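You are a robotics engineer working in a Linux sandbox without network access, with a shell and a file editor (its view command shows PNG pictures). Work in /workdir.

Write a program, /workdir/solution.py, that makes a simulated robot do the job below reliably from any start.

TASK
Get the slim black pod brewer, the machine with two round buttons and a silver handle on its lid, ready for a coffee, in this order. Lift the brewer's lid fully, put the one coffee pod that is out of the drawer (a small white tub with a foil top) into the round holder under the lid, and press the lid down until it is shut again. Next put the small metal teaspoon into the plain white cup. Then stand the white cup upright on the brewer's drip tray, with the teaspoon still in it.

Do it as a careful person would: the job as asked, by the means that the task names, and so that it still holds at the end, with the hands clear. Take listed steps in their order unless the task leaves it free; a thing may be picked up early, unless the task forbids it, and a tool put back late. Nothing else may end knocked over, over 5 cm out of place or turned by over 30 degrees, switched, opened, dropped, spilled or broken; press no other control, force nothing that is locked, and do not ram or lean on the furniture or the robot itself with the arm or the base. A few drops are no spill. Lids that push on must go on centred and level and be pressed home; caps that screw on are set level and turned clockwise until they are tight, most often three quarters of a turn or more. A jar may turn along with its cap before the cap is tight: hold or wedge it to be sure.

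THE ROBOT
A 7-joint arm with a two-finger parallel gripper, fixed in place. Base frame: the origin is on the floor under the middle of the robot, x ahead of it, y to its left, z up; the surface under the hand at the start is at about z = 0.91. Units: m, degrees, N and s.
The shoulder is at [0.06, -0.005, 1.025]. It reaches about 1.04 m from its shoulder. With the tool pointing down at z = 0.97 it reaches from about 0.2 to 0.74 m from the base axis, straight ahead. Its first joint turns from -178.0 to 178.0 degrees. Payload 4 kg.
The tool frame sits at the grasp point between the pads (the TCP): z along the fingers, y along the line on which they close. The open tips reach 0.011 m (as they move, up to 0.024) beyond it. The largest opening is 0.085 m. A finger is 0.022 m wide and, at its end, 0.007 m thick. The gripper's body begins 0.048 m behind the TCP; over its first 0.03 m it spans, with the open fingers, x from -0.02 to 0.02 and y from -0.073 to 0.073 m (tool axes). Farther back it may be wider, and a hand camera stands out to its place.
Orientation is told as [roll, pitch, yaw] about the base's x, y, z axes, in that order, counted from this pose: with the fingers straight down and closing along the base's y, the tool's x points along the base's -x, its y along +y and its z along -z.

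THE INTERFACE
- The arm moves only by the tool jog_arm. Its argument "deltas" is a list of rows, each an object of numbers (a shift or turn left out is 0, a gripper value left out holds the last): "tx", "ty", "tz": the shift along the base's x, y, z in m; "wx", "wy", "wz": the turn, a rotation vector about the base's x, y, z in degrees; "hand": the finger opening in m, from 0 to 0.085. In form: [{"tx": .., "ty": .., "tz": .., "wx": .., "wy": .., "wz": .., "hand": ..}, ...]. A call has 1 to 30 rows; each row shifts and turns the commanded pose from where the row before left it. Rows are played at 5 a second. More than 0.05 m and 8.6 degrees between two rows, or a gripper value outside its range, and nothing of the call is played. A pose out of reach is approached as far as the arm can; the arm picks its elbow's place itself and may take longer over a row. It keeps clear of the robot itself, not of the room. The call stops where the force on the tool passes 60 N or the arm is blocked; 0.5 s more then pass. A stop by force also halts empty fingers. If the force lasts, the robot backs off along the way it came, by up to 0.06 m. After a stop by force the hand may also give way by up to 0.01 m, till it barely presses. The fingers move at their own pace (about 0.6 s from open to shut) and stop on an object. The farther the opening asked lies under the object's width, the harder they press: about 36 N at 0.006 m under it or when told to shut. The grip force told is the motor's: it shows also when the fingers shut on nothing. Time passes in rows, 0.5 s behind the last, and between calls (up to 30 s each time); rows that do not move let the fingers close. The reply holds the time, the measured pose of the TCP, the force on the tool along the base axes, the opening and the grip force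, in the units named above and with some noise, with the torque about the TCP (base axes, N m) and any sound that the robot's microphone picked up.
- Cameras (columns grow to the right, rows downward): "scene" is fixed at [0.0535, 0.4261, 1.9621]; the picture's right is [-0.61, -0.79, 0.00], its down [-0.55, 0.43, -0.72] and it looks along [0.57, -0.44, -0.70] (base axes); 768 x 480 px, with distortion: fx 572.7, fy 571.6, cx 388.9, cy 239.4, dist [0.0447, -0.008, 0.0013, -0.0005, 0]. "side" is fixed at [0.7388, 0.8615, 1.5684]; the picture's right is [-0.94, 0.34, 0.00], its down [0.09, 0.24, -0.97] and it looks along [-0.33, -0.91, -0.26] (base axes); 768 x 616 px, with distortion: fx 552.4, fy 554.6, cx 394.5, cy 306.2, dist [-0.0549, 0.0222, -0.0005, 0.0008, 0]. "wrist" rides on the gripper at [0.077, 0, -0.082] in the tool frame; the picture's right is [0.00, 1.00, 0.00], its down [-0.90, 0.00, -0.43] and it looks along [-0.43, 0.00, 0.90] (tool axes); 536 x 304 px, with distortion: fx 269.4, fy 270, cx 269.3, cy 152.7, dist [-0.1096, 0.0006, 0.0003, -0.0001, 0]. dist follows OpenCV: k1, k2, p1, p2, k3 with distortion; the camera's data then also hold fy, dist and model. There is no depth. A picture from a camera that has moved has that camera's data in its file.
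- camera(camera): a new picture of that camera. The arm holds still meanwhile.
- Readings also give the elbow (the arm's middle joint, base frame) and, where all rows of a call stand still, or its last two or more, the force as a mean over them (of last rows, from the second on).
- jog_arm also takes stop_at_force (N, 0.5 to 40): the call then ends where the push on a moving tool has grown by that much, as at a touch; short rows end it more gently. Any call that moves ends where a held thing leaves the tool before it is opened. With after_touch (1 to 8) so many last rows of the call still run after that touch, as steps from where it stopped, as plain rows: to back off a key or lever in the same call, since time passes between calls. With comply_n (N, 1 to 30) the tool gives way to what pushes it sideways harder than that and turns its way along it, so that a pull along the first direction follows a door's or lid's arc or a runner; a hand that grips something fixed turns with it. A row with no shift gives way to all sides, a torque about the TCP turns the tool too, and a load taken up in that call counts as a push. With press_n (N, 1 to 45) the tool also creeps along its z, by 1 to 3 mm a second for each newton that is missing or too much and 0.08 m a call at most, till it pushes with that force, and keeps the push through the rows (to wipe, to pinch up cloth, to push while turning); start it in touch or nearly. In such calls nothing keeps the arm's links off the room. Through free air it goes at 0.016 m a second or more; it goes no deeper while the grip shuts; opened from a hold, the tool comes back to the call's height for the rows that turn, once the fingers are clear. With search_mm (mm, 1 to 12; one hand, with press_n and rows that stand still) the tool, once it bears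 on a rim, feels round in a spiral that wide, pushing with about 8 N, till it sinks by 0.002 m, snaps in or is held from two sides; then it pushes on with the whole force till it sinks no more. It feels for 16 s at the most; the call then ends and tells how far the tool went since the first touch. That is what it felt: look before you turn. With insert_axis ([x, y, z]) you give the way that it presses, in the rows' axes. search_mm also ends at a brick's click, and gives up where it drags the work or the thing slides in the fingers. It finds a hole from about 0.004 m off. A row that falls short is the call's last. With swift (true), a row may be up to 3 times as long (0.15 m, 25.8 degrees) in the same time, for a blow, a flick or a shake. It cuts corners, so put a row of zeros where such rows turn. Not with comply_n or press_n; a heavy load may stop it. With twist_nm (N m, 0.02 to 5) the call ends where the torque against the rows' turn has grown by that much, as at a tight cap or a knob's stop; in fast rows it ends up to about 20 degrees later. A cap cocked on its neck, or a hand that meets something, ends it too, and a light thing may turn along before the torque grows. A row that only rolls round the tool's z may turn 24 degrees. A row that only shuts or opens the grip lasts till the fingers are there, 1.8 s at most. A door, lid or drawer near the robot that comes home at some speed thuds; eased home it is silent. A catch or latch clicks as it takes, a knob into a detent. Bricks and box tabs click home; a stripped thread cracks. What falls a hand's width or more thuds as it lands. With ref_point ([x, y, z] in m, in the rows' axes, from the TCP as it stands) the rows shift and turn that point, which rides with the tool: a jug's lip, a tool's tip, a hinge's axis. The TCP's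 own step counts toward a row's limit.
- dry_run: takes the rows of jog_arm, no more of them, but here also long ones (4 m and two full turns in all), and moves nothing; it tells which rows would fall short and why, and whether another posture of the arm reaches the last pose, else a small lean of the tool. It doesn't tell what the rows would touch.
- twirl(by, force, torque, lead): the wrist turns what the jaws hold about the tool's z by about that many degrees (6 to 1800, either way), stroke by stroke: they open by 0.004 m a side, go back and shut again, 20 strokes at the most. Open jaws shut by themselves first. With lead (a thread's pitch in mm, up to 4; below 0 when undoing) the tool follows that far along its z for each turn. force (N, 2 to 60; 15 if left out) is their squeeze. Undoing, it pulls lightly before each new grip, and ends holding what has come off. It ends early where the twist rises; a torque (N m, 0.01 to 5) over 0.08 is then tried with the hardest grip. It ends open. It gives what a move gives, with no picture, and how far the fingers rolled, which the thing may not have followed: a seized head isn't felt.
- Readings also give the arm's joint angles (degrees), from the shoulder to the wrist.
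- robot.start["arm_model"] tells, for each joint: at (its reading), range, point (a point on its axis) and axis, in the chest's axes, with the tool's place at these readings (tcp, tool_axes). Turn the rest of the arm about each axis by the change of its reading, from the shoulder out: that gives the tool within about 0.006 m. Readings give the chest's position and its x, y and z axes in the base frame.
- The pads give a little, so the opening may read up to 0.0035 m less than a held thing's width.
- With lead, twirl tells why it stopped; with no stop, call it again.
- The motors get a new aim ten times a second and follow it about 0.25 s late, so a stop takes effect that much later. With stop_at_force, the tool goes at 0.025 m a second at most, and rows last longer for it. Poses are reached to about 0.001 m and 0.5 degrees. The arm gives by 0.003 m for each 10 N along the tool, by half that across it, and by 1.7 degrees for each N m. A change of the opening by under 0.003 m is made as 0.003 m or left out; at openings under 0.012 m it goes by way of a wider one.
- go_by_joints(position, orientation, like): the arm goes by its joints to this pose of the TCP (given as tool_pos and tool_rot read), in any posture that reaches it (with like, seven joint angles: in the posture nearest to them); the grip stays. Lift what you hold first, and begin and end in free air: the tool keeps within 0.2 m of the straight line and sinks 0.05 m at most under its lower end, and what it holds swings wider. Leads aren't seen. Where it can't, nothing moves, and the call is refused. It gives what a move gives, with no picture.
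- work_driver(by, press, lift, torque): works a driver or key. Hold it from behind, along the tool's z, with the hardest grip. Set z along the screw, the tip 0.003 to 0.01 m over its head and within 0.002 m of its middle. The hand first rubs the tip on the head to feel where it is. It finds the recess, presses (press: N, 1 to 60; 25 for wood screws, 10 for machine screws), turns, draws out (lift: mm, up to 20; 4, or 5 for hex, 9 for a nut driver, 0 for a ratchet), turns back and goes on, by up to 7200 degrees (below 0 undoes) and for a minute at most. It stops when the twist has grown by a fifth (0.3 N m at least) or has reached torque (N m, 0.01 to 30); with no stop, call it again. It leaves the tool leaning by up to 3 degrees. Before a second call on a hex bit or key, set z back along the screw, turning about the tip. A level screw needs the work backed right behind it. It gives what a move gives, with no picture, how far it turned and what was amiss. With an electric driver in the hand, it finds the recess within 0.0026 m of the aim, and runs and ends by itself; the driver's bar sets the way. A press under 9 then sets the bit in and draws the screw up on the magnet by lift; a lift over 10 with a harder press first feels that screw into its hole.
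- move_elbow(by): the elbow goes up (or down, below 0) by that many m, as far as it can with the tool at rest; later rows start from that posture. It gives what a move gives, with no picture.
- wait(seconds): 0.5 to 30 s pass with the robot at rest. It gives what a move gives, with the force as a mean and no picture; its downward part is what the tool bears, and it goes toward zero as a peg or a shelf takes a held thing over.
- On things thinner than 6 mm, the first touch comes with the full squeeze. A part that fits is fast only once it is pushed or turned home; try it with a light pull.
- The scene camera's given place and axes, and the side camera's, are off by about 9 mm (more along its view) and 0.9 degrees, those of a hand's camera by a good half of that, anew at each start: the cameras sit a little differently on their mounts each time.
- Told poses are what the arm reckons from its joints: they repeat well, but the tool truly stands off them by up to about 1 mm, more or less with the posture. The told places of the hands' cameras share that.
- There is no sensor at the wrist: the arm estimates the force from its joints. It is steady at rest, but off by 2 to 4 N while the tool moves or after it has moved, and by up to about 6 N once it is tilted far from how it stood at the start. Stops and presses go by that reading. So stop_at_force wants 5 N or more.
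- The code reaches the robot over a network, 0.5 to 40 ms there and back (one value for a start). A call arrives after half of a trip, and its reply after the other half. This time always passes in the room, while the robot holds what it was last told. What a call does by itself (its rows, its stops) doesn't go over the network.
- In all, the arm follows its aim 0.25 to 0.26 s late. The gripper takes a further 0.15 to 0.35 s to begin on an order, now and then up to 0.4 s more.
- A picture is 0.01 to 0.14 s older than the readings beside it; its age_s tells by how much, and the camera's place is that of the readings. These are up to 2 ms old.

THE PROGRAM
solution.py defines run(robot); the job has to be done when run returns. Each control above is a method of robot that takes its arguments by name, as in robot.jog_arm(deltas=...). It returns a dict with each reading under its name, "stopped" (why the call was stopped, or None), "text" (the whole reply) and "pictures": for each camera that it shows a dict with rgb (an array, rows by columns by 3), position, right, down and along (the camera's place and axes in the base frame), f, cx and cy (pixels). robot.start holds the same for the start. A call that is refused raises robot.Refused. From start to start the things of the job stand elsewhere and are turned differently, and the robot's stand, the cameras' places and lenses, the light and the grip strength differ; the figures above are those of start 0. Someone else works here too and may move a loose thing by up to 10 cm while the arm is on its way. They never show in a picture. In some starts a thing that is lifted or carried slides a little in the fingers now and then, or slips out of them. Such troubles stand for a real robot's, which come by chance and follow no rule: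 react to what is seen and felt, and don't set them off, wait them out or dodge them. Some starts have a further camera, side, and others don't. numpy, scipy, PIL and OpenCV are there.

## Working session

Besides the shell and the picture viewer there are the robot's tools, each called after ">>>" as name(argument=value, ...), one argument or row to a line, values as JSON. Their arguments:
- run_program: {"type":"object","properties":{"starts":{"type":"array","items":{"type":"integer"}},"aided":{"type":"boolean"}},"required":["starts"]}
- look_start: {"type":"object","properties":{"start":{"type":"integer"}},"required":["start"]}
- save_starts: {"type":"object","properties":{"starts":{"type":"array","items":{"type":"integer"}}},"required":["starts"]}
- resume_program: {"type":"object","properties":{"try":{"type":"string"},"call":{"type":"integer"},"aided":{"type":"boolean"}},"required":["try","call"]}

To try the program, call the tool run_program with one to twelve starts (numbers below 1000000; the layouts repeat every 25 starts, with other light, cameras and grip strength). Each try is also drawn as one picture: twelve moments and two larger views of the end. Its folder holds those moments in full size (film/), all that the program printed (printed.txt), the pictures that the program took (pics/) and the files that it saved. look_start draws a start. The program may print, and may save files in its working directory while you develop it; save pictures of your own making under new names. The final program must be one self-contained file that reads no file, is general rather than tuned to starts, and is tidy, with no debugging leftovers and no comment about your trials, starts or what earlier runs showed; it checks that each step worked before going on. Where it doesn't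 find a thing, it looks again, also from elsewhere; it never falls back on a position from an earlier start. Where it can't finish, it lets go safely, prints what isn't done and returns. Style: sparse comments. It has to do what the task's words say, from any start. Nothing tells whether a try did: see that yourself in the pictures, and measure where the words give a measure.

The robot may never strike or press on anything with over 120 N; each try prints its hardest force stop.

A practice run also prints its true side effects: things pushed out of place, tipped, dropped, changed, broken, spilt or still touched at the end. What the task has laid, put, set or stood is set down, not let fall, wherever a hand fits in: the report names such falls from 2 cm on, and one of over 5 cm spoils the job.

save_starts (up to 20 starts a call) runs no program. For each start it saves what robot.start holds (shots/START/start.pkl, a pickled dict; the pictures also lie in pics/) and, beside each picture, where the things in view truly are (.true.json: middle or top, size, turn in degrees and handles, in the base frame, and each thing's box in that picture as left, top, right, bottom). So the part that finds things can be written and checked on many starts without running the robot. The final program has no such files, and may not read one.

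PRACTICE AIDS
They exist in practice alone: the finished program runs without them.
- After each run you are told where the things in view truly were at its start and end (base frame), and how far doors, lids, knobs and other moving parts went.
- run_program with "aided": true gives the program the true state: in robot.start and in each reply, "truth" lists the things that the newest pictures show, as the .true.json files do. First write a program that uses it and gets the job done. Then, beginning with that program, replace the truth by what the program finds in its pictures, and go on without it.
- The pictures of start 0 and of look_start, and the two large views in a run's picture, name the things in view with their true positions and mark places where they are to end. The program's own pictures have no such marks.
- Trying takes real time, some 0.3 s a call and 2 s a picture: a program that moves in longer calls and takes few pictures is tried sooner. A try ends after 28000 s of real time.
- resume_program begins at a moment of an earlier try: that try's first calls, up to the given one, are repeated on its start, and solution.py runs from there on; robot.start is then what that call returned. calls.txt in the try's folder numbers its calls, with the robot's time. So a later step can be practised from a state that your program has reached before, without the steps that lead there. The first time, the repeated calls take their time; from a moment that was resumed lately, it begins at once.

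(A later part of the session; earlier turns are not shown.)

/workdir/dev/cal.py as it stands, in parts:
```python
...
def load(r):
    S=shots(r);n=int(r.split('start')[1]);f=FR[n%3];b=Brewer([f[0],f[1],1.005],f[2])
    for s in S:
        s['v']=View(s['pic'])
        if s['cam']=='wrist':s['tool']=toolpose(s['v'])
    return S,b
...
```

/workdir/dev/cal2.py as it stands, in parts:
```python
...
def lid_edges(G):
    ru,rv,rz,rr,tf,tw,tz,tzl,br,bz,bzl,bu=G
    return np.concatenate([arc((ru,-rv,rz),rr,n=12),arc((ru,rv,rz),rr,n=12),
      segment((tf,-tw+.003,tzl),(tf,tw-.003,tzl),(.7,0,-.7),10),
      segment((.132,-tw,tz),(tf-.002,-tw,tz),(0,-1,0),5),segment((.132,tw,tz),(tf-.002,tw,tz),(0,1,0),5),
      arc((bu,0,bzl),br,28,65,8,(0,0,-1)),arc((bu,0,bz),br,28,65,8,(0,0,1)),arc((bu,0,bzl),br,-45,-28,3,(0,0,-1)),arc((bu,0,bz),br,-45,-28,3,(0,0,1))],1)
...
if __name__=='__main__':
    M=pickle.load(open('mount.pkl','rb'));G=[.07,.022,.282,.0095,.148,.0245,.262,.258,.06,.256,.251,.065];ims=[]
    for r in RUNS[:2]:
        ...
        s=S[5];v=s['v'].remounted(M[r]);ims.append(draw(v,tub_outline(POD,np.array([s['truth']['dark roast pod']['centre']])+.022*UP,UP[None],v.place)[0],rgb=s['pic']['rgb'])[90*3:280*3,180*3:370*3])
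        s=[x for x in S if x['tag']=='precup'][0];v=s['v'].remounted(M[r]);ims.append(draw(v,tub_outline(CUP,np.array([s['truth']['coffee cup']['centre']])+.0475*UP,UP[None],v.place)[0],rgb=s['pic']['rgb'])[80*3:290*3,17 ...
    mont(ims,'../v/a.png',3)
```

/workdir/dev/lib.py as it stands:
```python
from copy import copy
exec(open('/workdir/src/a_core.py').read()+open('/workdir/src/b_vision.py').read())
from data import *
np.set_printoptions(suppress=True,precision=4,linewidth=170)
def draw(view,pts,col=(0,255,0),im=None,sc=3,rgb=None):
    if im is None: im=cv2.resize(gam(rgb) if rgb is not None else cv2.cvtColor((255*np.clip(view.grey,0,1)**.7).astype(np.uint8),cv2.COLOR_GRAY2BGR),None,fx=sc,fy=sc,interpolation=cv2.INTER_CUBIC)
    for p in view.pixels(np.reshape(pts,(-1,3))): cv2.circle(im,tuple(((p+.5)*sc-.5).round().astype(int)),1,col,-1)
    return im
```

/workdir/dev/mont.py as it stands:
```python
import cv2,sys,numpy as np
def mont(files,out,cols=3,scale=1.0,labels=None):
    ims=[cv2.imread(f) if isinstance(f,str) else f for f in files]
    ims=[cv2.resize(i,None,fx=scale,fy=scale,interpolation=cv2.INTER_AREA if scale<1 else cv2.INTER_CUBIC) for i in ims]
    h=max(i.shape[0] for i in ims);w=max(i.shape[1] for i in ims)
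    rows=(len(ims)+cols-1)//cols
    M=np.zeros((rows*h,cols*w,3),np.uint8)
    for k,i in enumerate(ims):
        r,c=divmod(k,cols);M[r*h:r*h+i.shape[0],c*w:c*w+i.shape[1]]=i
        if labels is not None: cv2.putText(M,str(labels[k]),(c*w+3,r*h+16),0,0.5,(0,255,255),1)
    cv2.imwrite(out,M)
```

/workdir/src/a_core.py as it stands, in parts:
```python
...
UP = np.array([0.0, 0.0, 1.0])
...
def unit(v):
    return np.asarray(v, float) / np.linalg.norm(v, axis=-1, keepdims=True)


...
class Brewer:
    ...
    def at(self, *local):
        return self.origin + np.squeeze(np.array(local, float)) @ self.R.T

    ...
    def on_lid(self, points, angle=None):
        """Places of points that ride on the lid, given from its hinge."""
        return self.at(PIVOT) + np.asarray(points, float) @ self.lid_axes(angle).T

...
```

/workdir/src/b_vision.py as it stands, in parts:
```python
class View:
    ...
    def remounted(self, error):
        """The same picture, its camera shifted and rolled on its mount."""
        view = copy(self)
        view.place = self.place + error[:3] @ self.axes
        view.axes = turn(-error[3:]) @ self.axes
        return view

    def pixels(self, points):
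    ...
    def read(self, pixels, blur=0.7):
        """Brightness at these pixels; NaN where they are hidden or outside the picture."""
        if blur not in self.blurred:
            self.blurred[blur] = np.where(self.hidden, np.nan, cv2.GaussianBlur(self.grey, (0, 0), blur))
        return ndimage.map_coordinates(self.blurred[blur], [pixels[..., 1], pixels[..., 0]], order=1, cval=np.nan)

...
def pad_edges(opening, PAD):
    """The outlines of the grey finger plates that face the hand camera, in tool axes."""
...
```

View /workdir/v/a.png

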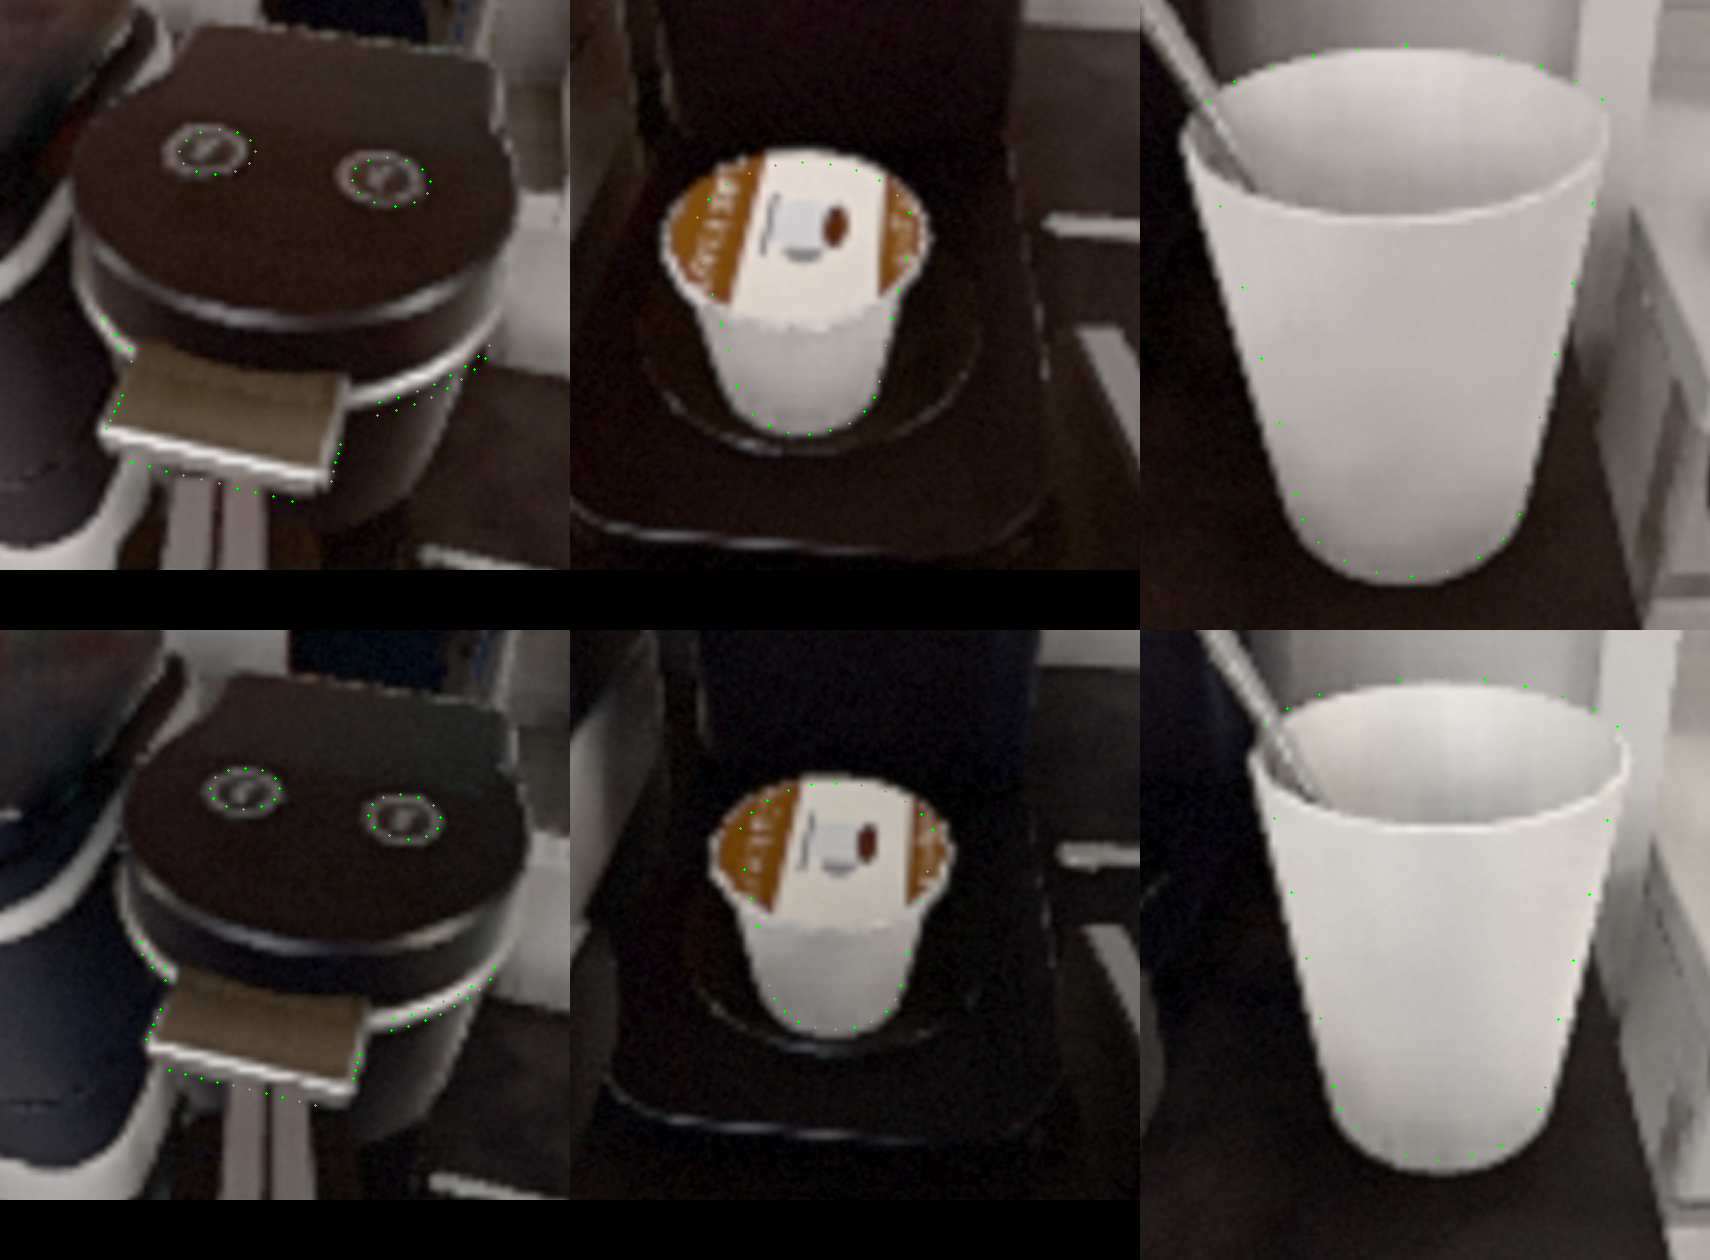

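```bash
cd /workdir/dev; cat > cal3.py <<'E'
from cal2 import *
from scipy.optimize import least_squares
from scipy.sparse import lil_matrix
def tubo(T,top,eye):
    rim,sh,bot,H=T;axis=UP[None];top=top[None]
    to=eye-top+axis*H/2;above=(to*axis).sum(-1,keepdims=True);near=unit(to-above*axis);side=np.cross(axis,near)
    a=np.radians(np.linspace(-90,90,13))[:,None,None];a2=np.radians(np.linspace(-65,65,9))[:,None,None];h=np.linspace(.45,.85,4)[:,None,None]
    far=-near*np.cos(a)+side*np.sin(a);nr=near*np.cos(a2)+side*np.sin(a2)
    pts=[top+rim*far,top-H*axis+bot*nr];out=[far,nr]
    # tangent of a cone seen from the eye
    d=np.linalg.norm(to-above*axis);r=(sh+bot)/2;c=np.clip((r+above*(sh-bot)/H)/d,-.9,.9)
    for s in(-1,1):
        t=near*c+s*side*np.sqrt(1-c*c)
        pts.append(top-h*H*axis+t*(sh+h*(bot-sh)));out.append(t+0*h)
    p=np.concatenate(pts)[:,0];return np.stack([p,p+.001*np.concatenate(out)[:,0]])
G0=np.r_[.001,.006,.011,.035,-.002,0, .07,.022,.282,.0105,.148,.0245,.262,.258,.06,.258,.253,.065, .0255,.022,.0175,.044,.0605, .038,.038,.029,.095,.095]
names='padin padout padx padlen padtip padk | ru rv rz rr tf tw tz tzl br bz bzl bu | prim psh pbot pH ptop | crim csh cbot cH ctop'.replace('| ','').split()
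M=pickle.load(open('mount.pkl','rb'));D=[]
for k,r in enumerate(RUNS):
    S,b=load(r)
    for i,s in enumerate(S):
        if s['cam']!='wrist':continue
        f=[]
        if i in(0,1,2,4,5) or s['tag'] in('swing prespoon',):f.append('pad')
        if i in(0,1,2):f.append('lid')
        if i in(4,) or (i==5 and '18' not in r):f.append('pod')
        if s['tag'] in('swing spoonlook','swing cuplook','precup') and '18' not in r:f.append('cup')
        for x in f:D.append((k,s,b,x))
def model(G,m,s,b,f):
    v=s['v'].remounted(m)
    if f=='pad':e=s['tool'].p+pad_edges(s['w'],G[:6])@s['tool'].R.T
    if f=='lid':e=b.at(lid_edges(G[6:18]))
    if f=='pod':e=tubo(G[18:22],b.at(.09,0,G[22]),v.place)
    if f=='cup':
        c=b.at(.145,.135,G[27])
        if s['tag']!='swing spoonlook':c[:2]=s['truth']['coffee cup']['centre'][:2]
        e=tubo(G[23:27],c,v.place)
    return v,e
x=np.r_[G0,np.concatenate([M[r] for r in RUNS])];n=len(G0)
for rng in(6,4,3,2,2):
    obs=[]
    for k,s,b,f in D:
        v,e=model(x[:n],x[n+6*k:n+6*k+6],s,b,f);p=v.pixels(e[0]);d=unit(v.pixels(e[1])-p)
        t=np.arange(-rng,rng+.01,.1)[:,None,None]
        g=v.read(p+(t-1.2)*d,.72)-v.read(p+(t+1.2)*d,.72);g=np.nan_to_num(g);j=g.argmax(0)
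        ok=(j>0)&(j<len(t)-1)&(g.max(0)>.04)
        tang=np.gradient(p,axis=0)
        obs.append((p+t[j,0]*d,d,ok*1.))
    def res(x):
        out=[]
        for (k,s,b,f),(q,d,ok) in zip(D,obs):
            v,e=model(x[:n],x[n+6*k:n+6*k+6],s,b,f);out.append(((v.pixels(e[0])-q)*d).sum(1)*ok)
        return np.concatenate(out+[(x[:n]-G0)/np.where(np.arange(n)==5,.05,.002),x[n:]/np.tile([.004,.004,.007,.006,.006,.007],12)])
    sp=lil_matrix((len(res(x)),len(x)));i=0
    for (k,*_),o in zip(D,obs):
        sp[i:i+len(o[0]),:n]=1;sp[i:i+len(o[0]),n+6*k:n+6*k+6]=1;i+=len(o[0])
    for j in range(len(x)):sp[i+j,j]=1
    R=least_squares(res,x,loss='soft_l1',f_scale=.5,jac_sparsity=sp,x_scale=.001,max_nfev=8);x=R.x
    print(rng,np.median(abs(R.fun[R.fun!=0])))
print({a:round(float(b),4) for a,b in zip(names,x)});print(x[n:].reshape(-1,6)*1000,x[n:].reshape(-1,6).mean(0)*1000)
pickle.dump(x,open('joint.pkl','wb'))
E
time python3 cal3.py
```

```text
6 0.5538957262642346
4 0.3999476992929832
3 0.3918043770825125
2 0.3741695157578274
2 0.37994352511155216
{'padin': 0.0008, 'padout': 0.0058, 'padx': 0.0112, 'padlen': 0.0337, 'padtip': -0.0041, 'padk': 0.0154, 'ru': 0.0698, 'rv': 0.0219, 'rz': 0.2819, 'rr': 0.0106, 'tf': 0.1389, 'tw': 0.0253, 'tz': 0.2615, 'tzl': 0.2521, 'br': 0.0449, 'bz': 0.2566, 'bzl': 0.2521, 'bu': 0.0786, 'prim': 0.0259, 'psh': 0.0229, 'pbot': 0.0178, 'pH': 0.0417, 'ptop': 0.0592, 'crim': 0.038, 'csh': 0.0379, 'cbot': 0.0294, 'cH': 0.0943, 'ctop': 0.0944}
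[[  5.1665   1.6208  14.2871   2.8022  13.2884   6.2434]
 [ -0.0327   4.8547  -2.8405  10.1879   1.2061  -6.9788]
 [ -2.9111  -0.8355  -3.5318   1.1985   5.9224  -7.8297]
 [ -5.7696  -0.09    -1.6726 -12.9649  -0.6068   7.2432]
 [ -0.6615  -1.2708  11.4651  -1.4986   4.6981   8.8789]
 [  4.2702   2.1609   9.3814 -14.1346   3.7602  -3.6742]
 [  2.318    2.6856   6.9951 -14.0402   2.5199  -6.8971]
 [ -2.8085   1.5219  -1.3308  -0.0749   6.5802  12.47  ]
 [ -0.2294  -3.2878   4.0145   2.2979  11.0325   6.5179]
 [ -2.4829   6.2847  -8.8164  -1.7174   3.1888   7.3768]
 [ -5.7633  -0.2908  -1.7198   0.7243  26.2344   1.3426]
 [  2.8421  -5.308    8.6818  -2.5962   3.4516  -1.2217]] [-0.5052  0.6705  2.9094 -2.4847  6.773   1.9559]
real	1m27.254s
user	1m26.845s
sys	0m0.468s
```

```bash
cd /workdir/dev; python3 - <<'E'
s=open('cal3.py').read()
s=s.replace("G0=np.r_[.001,.006,.011,.035,-.002,0, .07,.022,.282,.0105,.148,.0245,.262,.258,.06,.258,.253,.065, .0255,.022,.0175,.044,.0605, .038,.038,.029,.095,.095]",
"G0=np.r_[.0008,.0058,.011,.0337,-.0035,0.01, .07,.022,.282,.0105,.1475,.025,.262,.259,.06,.259,.255,.065, .0255,.0225,.0178,.043,.06, .038,.038,.0294,.095,.095]\nSG=np.full(len(G0),.002);SG[5]=.05;SG[[2,10,14,17]]=.00002")
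s=s.replace("np.where(np.arange(n)==5,.05,.002)","SG")
a=s.index("    sp=lil_matrix");b=s.index("    print(rng")
s=s[:a]+'''    own=np.concatenate([np.full(len(o[0]),d[0]) for d,o in zip(D,obs)]+[np.full(n,-1),np.repeat(np.arange(12),6)]);no=sum(len(o[0]) for o in obs)
    for it in range(4):
        r0=res(x)
        if it==0:
            J=np.zeros((len(r0),len(x)))
            for j in range(n):e=0*x;e[j]=1e-5;J[:,j]=(res(x+e)-r0)/1e-5
            for j in range(6):
                e=0*x;e[n+j::6]=1e-5;g=(res(x+e)-r0)/1e-5
                for k in range(12):J[own==k,n+6*k+j]=g[own==k]
        w=np.ones(len(r0));w[:no]=1/np.sqrt(1+(r0[:no]/.6)**2)
        x=x-np.linalg.lstsq(J*w[:,None],r0*w,rcond=None)[0]
    class R:fun=res(x)
    print({f:round(float(np.median(abs(R.fun[:no][(np.concatenate([np.full(len(o[0]),d[3]) for d,o in zip(D,obs)])==f)&(R.fun[:no]!=0)]))),2) for f in('pad','lid','pod','cup')})
'''+s[b:]
s=s.replace("(6,4,3,2,2)","(6,5,4,3,3,2,2)")
open('cal3.py','w').write(s)
E
time python3 cal3.py
```

```text
{'pad': 0.42, 'lid': 0.92, 'pod': 0.48, 'cup': 0.37}
6 0.5116957131915856
{'pad': 0.38, 'lid': 0.66, 'pod': 0.39, 'cup': 0.34}
5 0.44236162326049683
{'pad': 0.34, 'lid': 0.6, 'pod': 0.42, 'cup': 0.39}
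4 0.4377510706226712
{'pad': 0.34, 'lid': 0.55, 'pod': 0.41, 'cup': 0.4}
3 0.41850322908373105
{'pad': 0.34, 'lid': 0.55, 'pod': 0.41, 'cup': 0.4}
3 0.4192108456615957
{'pad': 0.33, 'lid': 0.51, 'pod': 0.4, 'cup': 0.38}
2 0.401364839053963
{'pad': 0.33, 'lid': 0.5, 'pod': 0.4, 'cup': 0.39}
2 0.402252314391376
{'padin': 0.0007, 'padout': 0.0058, 'padx': 0.011, 'padlen': 0.0337, 'padtip': -0.0066, 'padk': 0.0142, 'ru': 0.0702, 'rv': 0.0222, 'rz': 0.2818, 'rr': 0.0107, 'tf': 0.1475, 'tw': 0.0255, 'tz': 0.2602, 'tzl': 0.262, 'br': 0.06, 'bz': 0.26, 'bzl': 0.2533, 'bu': 0.065, 'prim': 0.0262, 'psh': 0.0232, 'pbot': 0.0181, 'pH': 0.0426, 'ptop': 0.0579, 'crim': 0.0379, 'csh': 0.0388, 'cbot': 0.0302, 'cH': 0.0954, 'ctop': 0.0935}
[[  5.1807   3.0748  12.0511   5.1871  12.7898   5.7668]
 [  0.1165   6.373   -5.0662  12.6474   0.2281  -5.7975]
 [ -2.6686   0.6482  -5.7728   3.2816   4.0981  -6.7089]
 [ -5.6753   1.4687  -3.9554 -10.0558  -1.6727   7.0862]
 [ -0.6246   0.1746   9.2231   0.7055   3.7726   7.9515]
 [  4.4137   3.6685   7.1849 -11.5503   2.6385  -2.5726]
 [  2.4355   4.2025   4.7336 -11.1364   1.8622  -5.9684]
 [ -2.6554   3.0458  -3.5441   2.3569   5.0931  12.3688]
 [ -0.1809  -1.7963   1.7484   4.7379  10.1099   6.0639]
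 [ -2.3015   7.7595 -11.0512   0.6556   1.6311   7.7851]
 [ -5.4401   1.2392  -4.0164   3.4346  23.4802   2.0191]
 [  2.9398  -3.9268   6.4204  -1.3607   2.2168  -0.9036]] [-0.3717  2.161   0.663  -0.0914  5.5206  2.2575]
real	0m23.922s
user	0m25.915s
sys	0m0.440s
```

```bash
cd /workdir/dev; sed -i 's/SG\[\[2,10,14,17\]\]=.00002/SG[[10,14,17,22,27,26]]=.000002;SG[2]=.0003;G0[22]=.0602/' cal3.py; time python3 cal3.py | tail -16; python3 -c "
from cal import *
import pickle
exec(open('cal3.py').read().split('x=np.r_[G0')[0])
x=pickle.load(open('joint.pkl','rb'));n=len(G0);ims=[]
for k,s,b,f in D:
    if k in(10,) :
        v,e=model(x[:n],x[n+6*k:n+6*k+6],s,b,f)
        if f!='pad':
            c=v.pixels(e[0]).mean(0).astype(int);im=draw(v,e[0],rgb=s['pic']['rgb'],sc=3);ims.append(im[max(c[1]-80,0)*3:(c[1]+80)*3,max(c[0]-75,0)*3:(c[0]+75)*3])
mont(ims,'../v/a.png',4)
"
```

```text
2 0.38155868924126246
{'pad': 0.33, 'lid': 0.5, 'pod': 0.38, 'cup': 0.3}
2 0.38173240442800027
{'padin': 0.0008, 'padout': 0.0058, 'padx': 0.0117, 'padlen': 0.0337, 'padtip': -0.0051, 'padk': 0.0141, 'ru': 0.0698, 'rv': 0.022, 'rz': 0.2825, 'rr': 0.0107, 'tf': 0.1475, 'tw': 0.0252, 'tz': 0.2618, 'tzl': 0.263, 'br': 0.06, 'bz': 0.2623, 'bzl': 0.255, 'bu': 0.065, 'prim': 0.0254, 'psh': 0.0231, 'pbot': 0.0179, 'pH': 0.0428, 'ptop': 0.0602, 'crim': 0.0379, 'csh': 0.0383, 'cbot': 0.0296, 'cH': 0.095, 'ctop': 0.095}
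[[  5.2707   1.7715  13.0914   4.7796  12.3412   6.8815]
 [  0.1237   5.0187  -4.0268  11.9374   0.3206  -5.2967]
 [ -2.646   -0.7456  -4.7312   1.9496   4.1744  -5.8361]
 [ -5.7466   0.095   -2.8866 -11.082   -0.9778   7.283 ]
 [ -0.6268  -1.1624  10.2631  -0.0156   4.2491   8.8034]
 [  4.377    2.3306   8.2056 -12.1208   3.0143  -2.56  ]
 [  2.4519   2.9011   5.7484 -11.3469   1.9924  -5.1001]
 [ -2.7891   1.7115  -2.5111   1.8552   6.133   11.7454]
 [ -0.2047  -3.1481   2.789    4.0008  10.5613   6.5102]
 [ -2.4284   6.4487  -9.9989   0.3691   2.6899   7.7795]
 [ -5.5332  -0.0914  -2.9729   2.8237  24.2506   1.8916]
 [  2.966   -5.3121   7.4929  -2.6416   2.3532  -0.2526]] [-0.3988  0.8181  1.7052 -0.7909  5.9252  2.6541]
real	0m22.257s
user	0m24.397s
sys	0m0.344s
```

View /workdir/v/a.png

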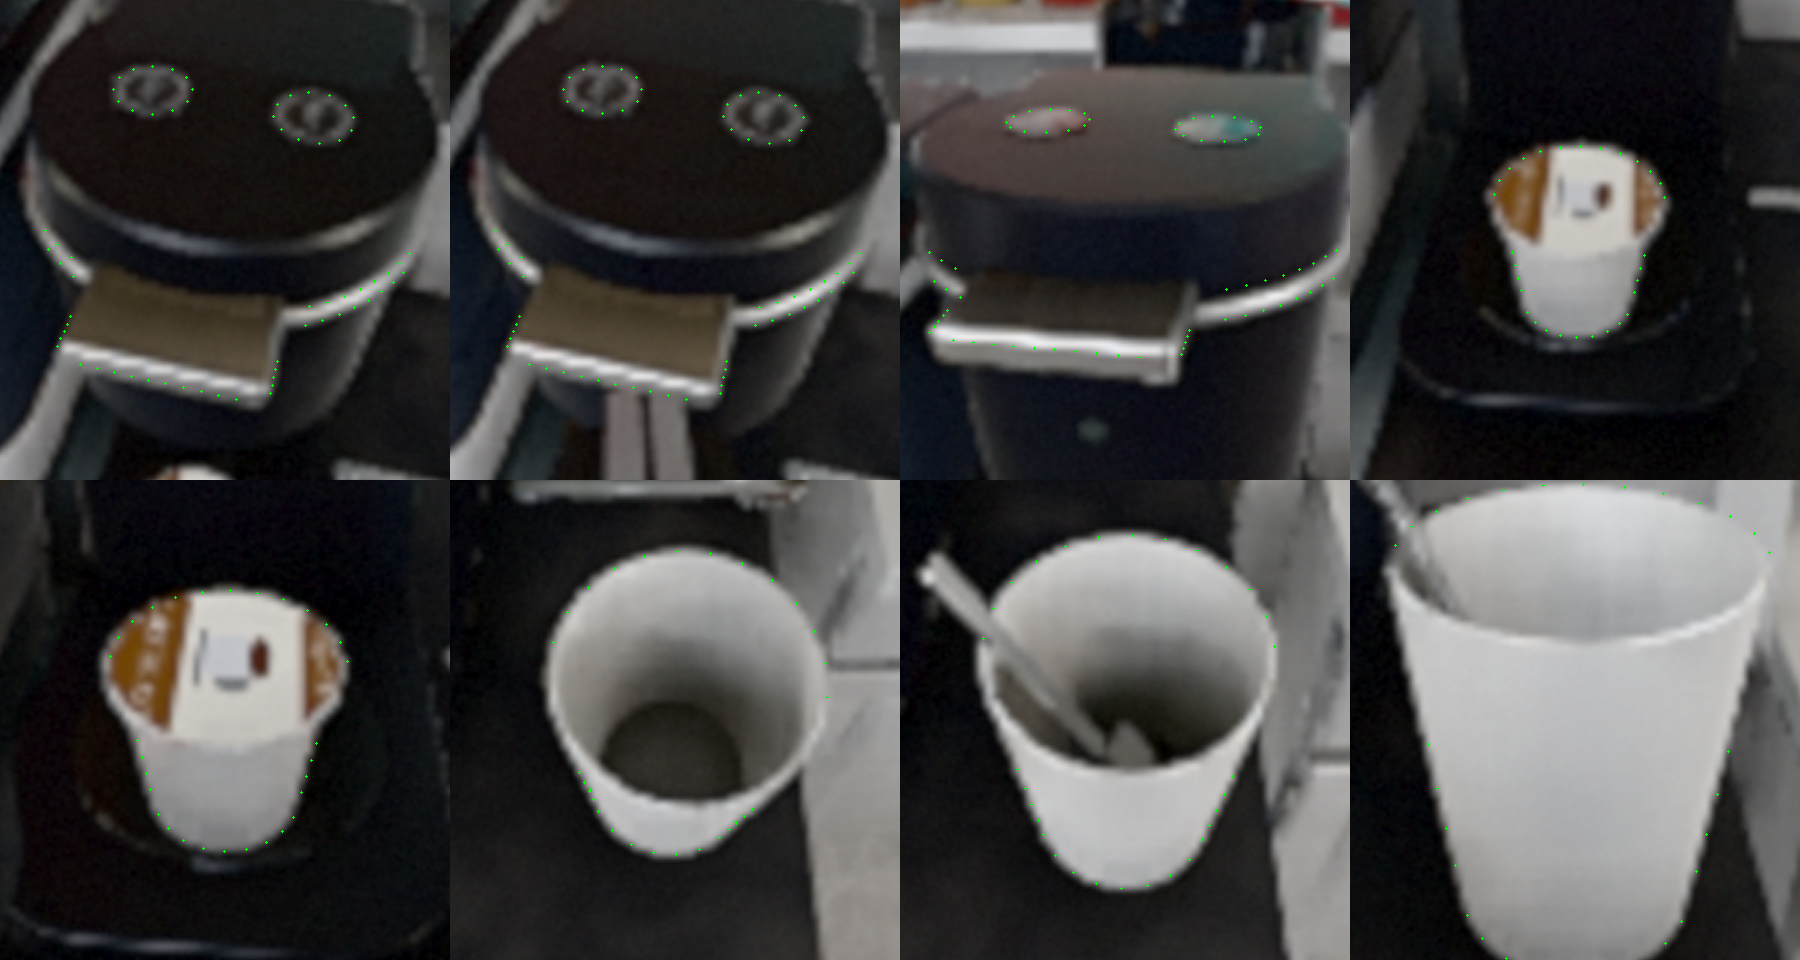

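```bash
cd /workdir/dev; cat > t1.py <<'E'
from cal import *
x=pickle.load(open('joint.pkl','rb'));MT={r:x[28+6*k:34+6*k] for k,r in enumerate(RUNS)}
def ld(r):
    S,b=load(r)
    for s in S:
        if s['cam']=='wrist':s['v']=s['v'].remounted(MT[r])
    return S,b
if __name__=='__main__':
  ims=[]
  for r in('010_start8','010_start14'):
    S,b=ld(r);b.lid=80
    for i in(3,9):
        s=S[i];v=s['v'];rgb=(255*(s['pic']['rgb']/255.)**.7).astype(np.uint8)
        P=np.concatenate([b.at(arc((.065,0,.252),.036)[0]),b.at(arc((.065,0,.246),.0245)[0]),b.on_lid(arc((.07,0,-.029),.06,n=40)[0]),b.at(arc((.065,0,.238),.052,-90,90)[0])])
        ims.append(draw(v,P,rgb=rgb,sc=2)[:500,340:740])
    s=S[12];u=np.arange(-.02,.05,.00025);w=np.arange(.05,.22,.00025)
    G=b.at(np.stack(np.broadcast_arrays(u[:,None],w[None],.003),-1));o=s['v'].read(s['v'].pixels(G),.3)
    o=cv2.cvtColor((255*np.clip(np.nan_to_num(o),0,1)**.7).astype(np.uint8),cv2.COLOR_GRAY2BGR)
    for t in np.arange(.05,.22,.01):cv2.line(o,(int((t-.05)*4000),0),(int((t-.05)*4000),12),(0,255,0))
    for t in np.arange(-.02,.05,.01):cv2.line(o,(0,int((t+.02)*4000)),(12,int((t+.02)*4000)),(0,255,0))
    ims.append(o)
  cv2.imwrite('../v/a.png',np.vstack([np.hstack([ims[0],ims[1],ims[3],ims[4]]),np.hstack([ims[2],ims[5],np.zeros((ims[2].shape[0],1600-2*ims[2].shape[1],3),np.uint8)])]))
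E
python3 t1.py
```

```text
(no output)
```

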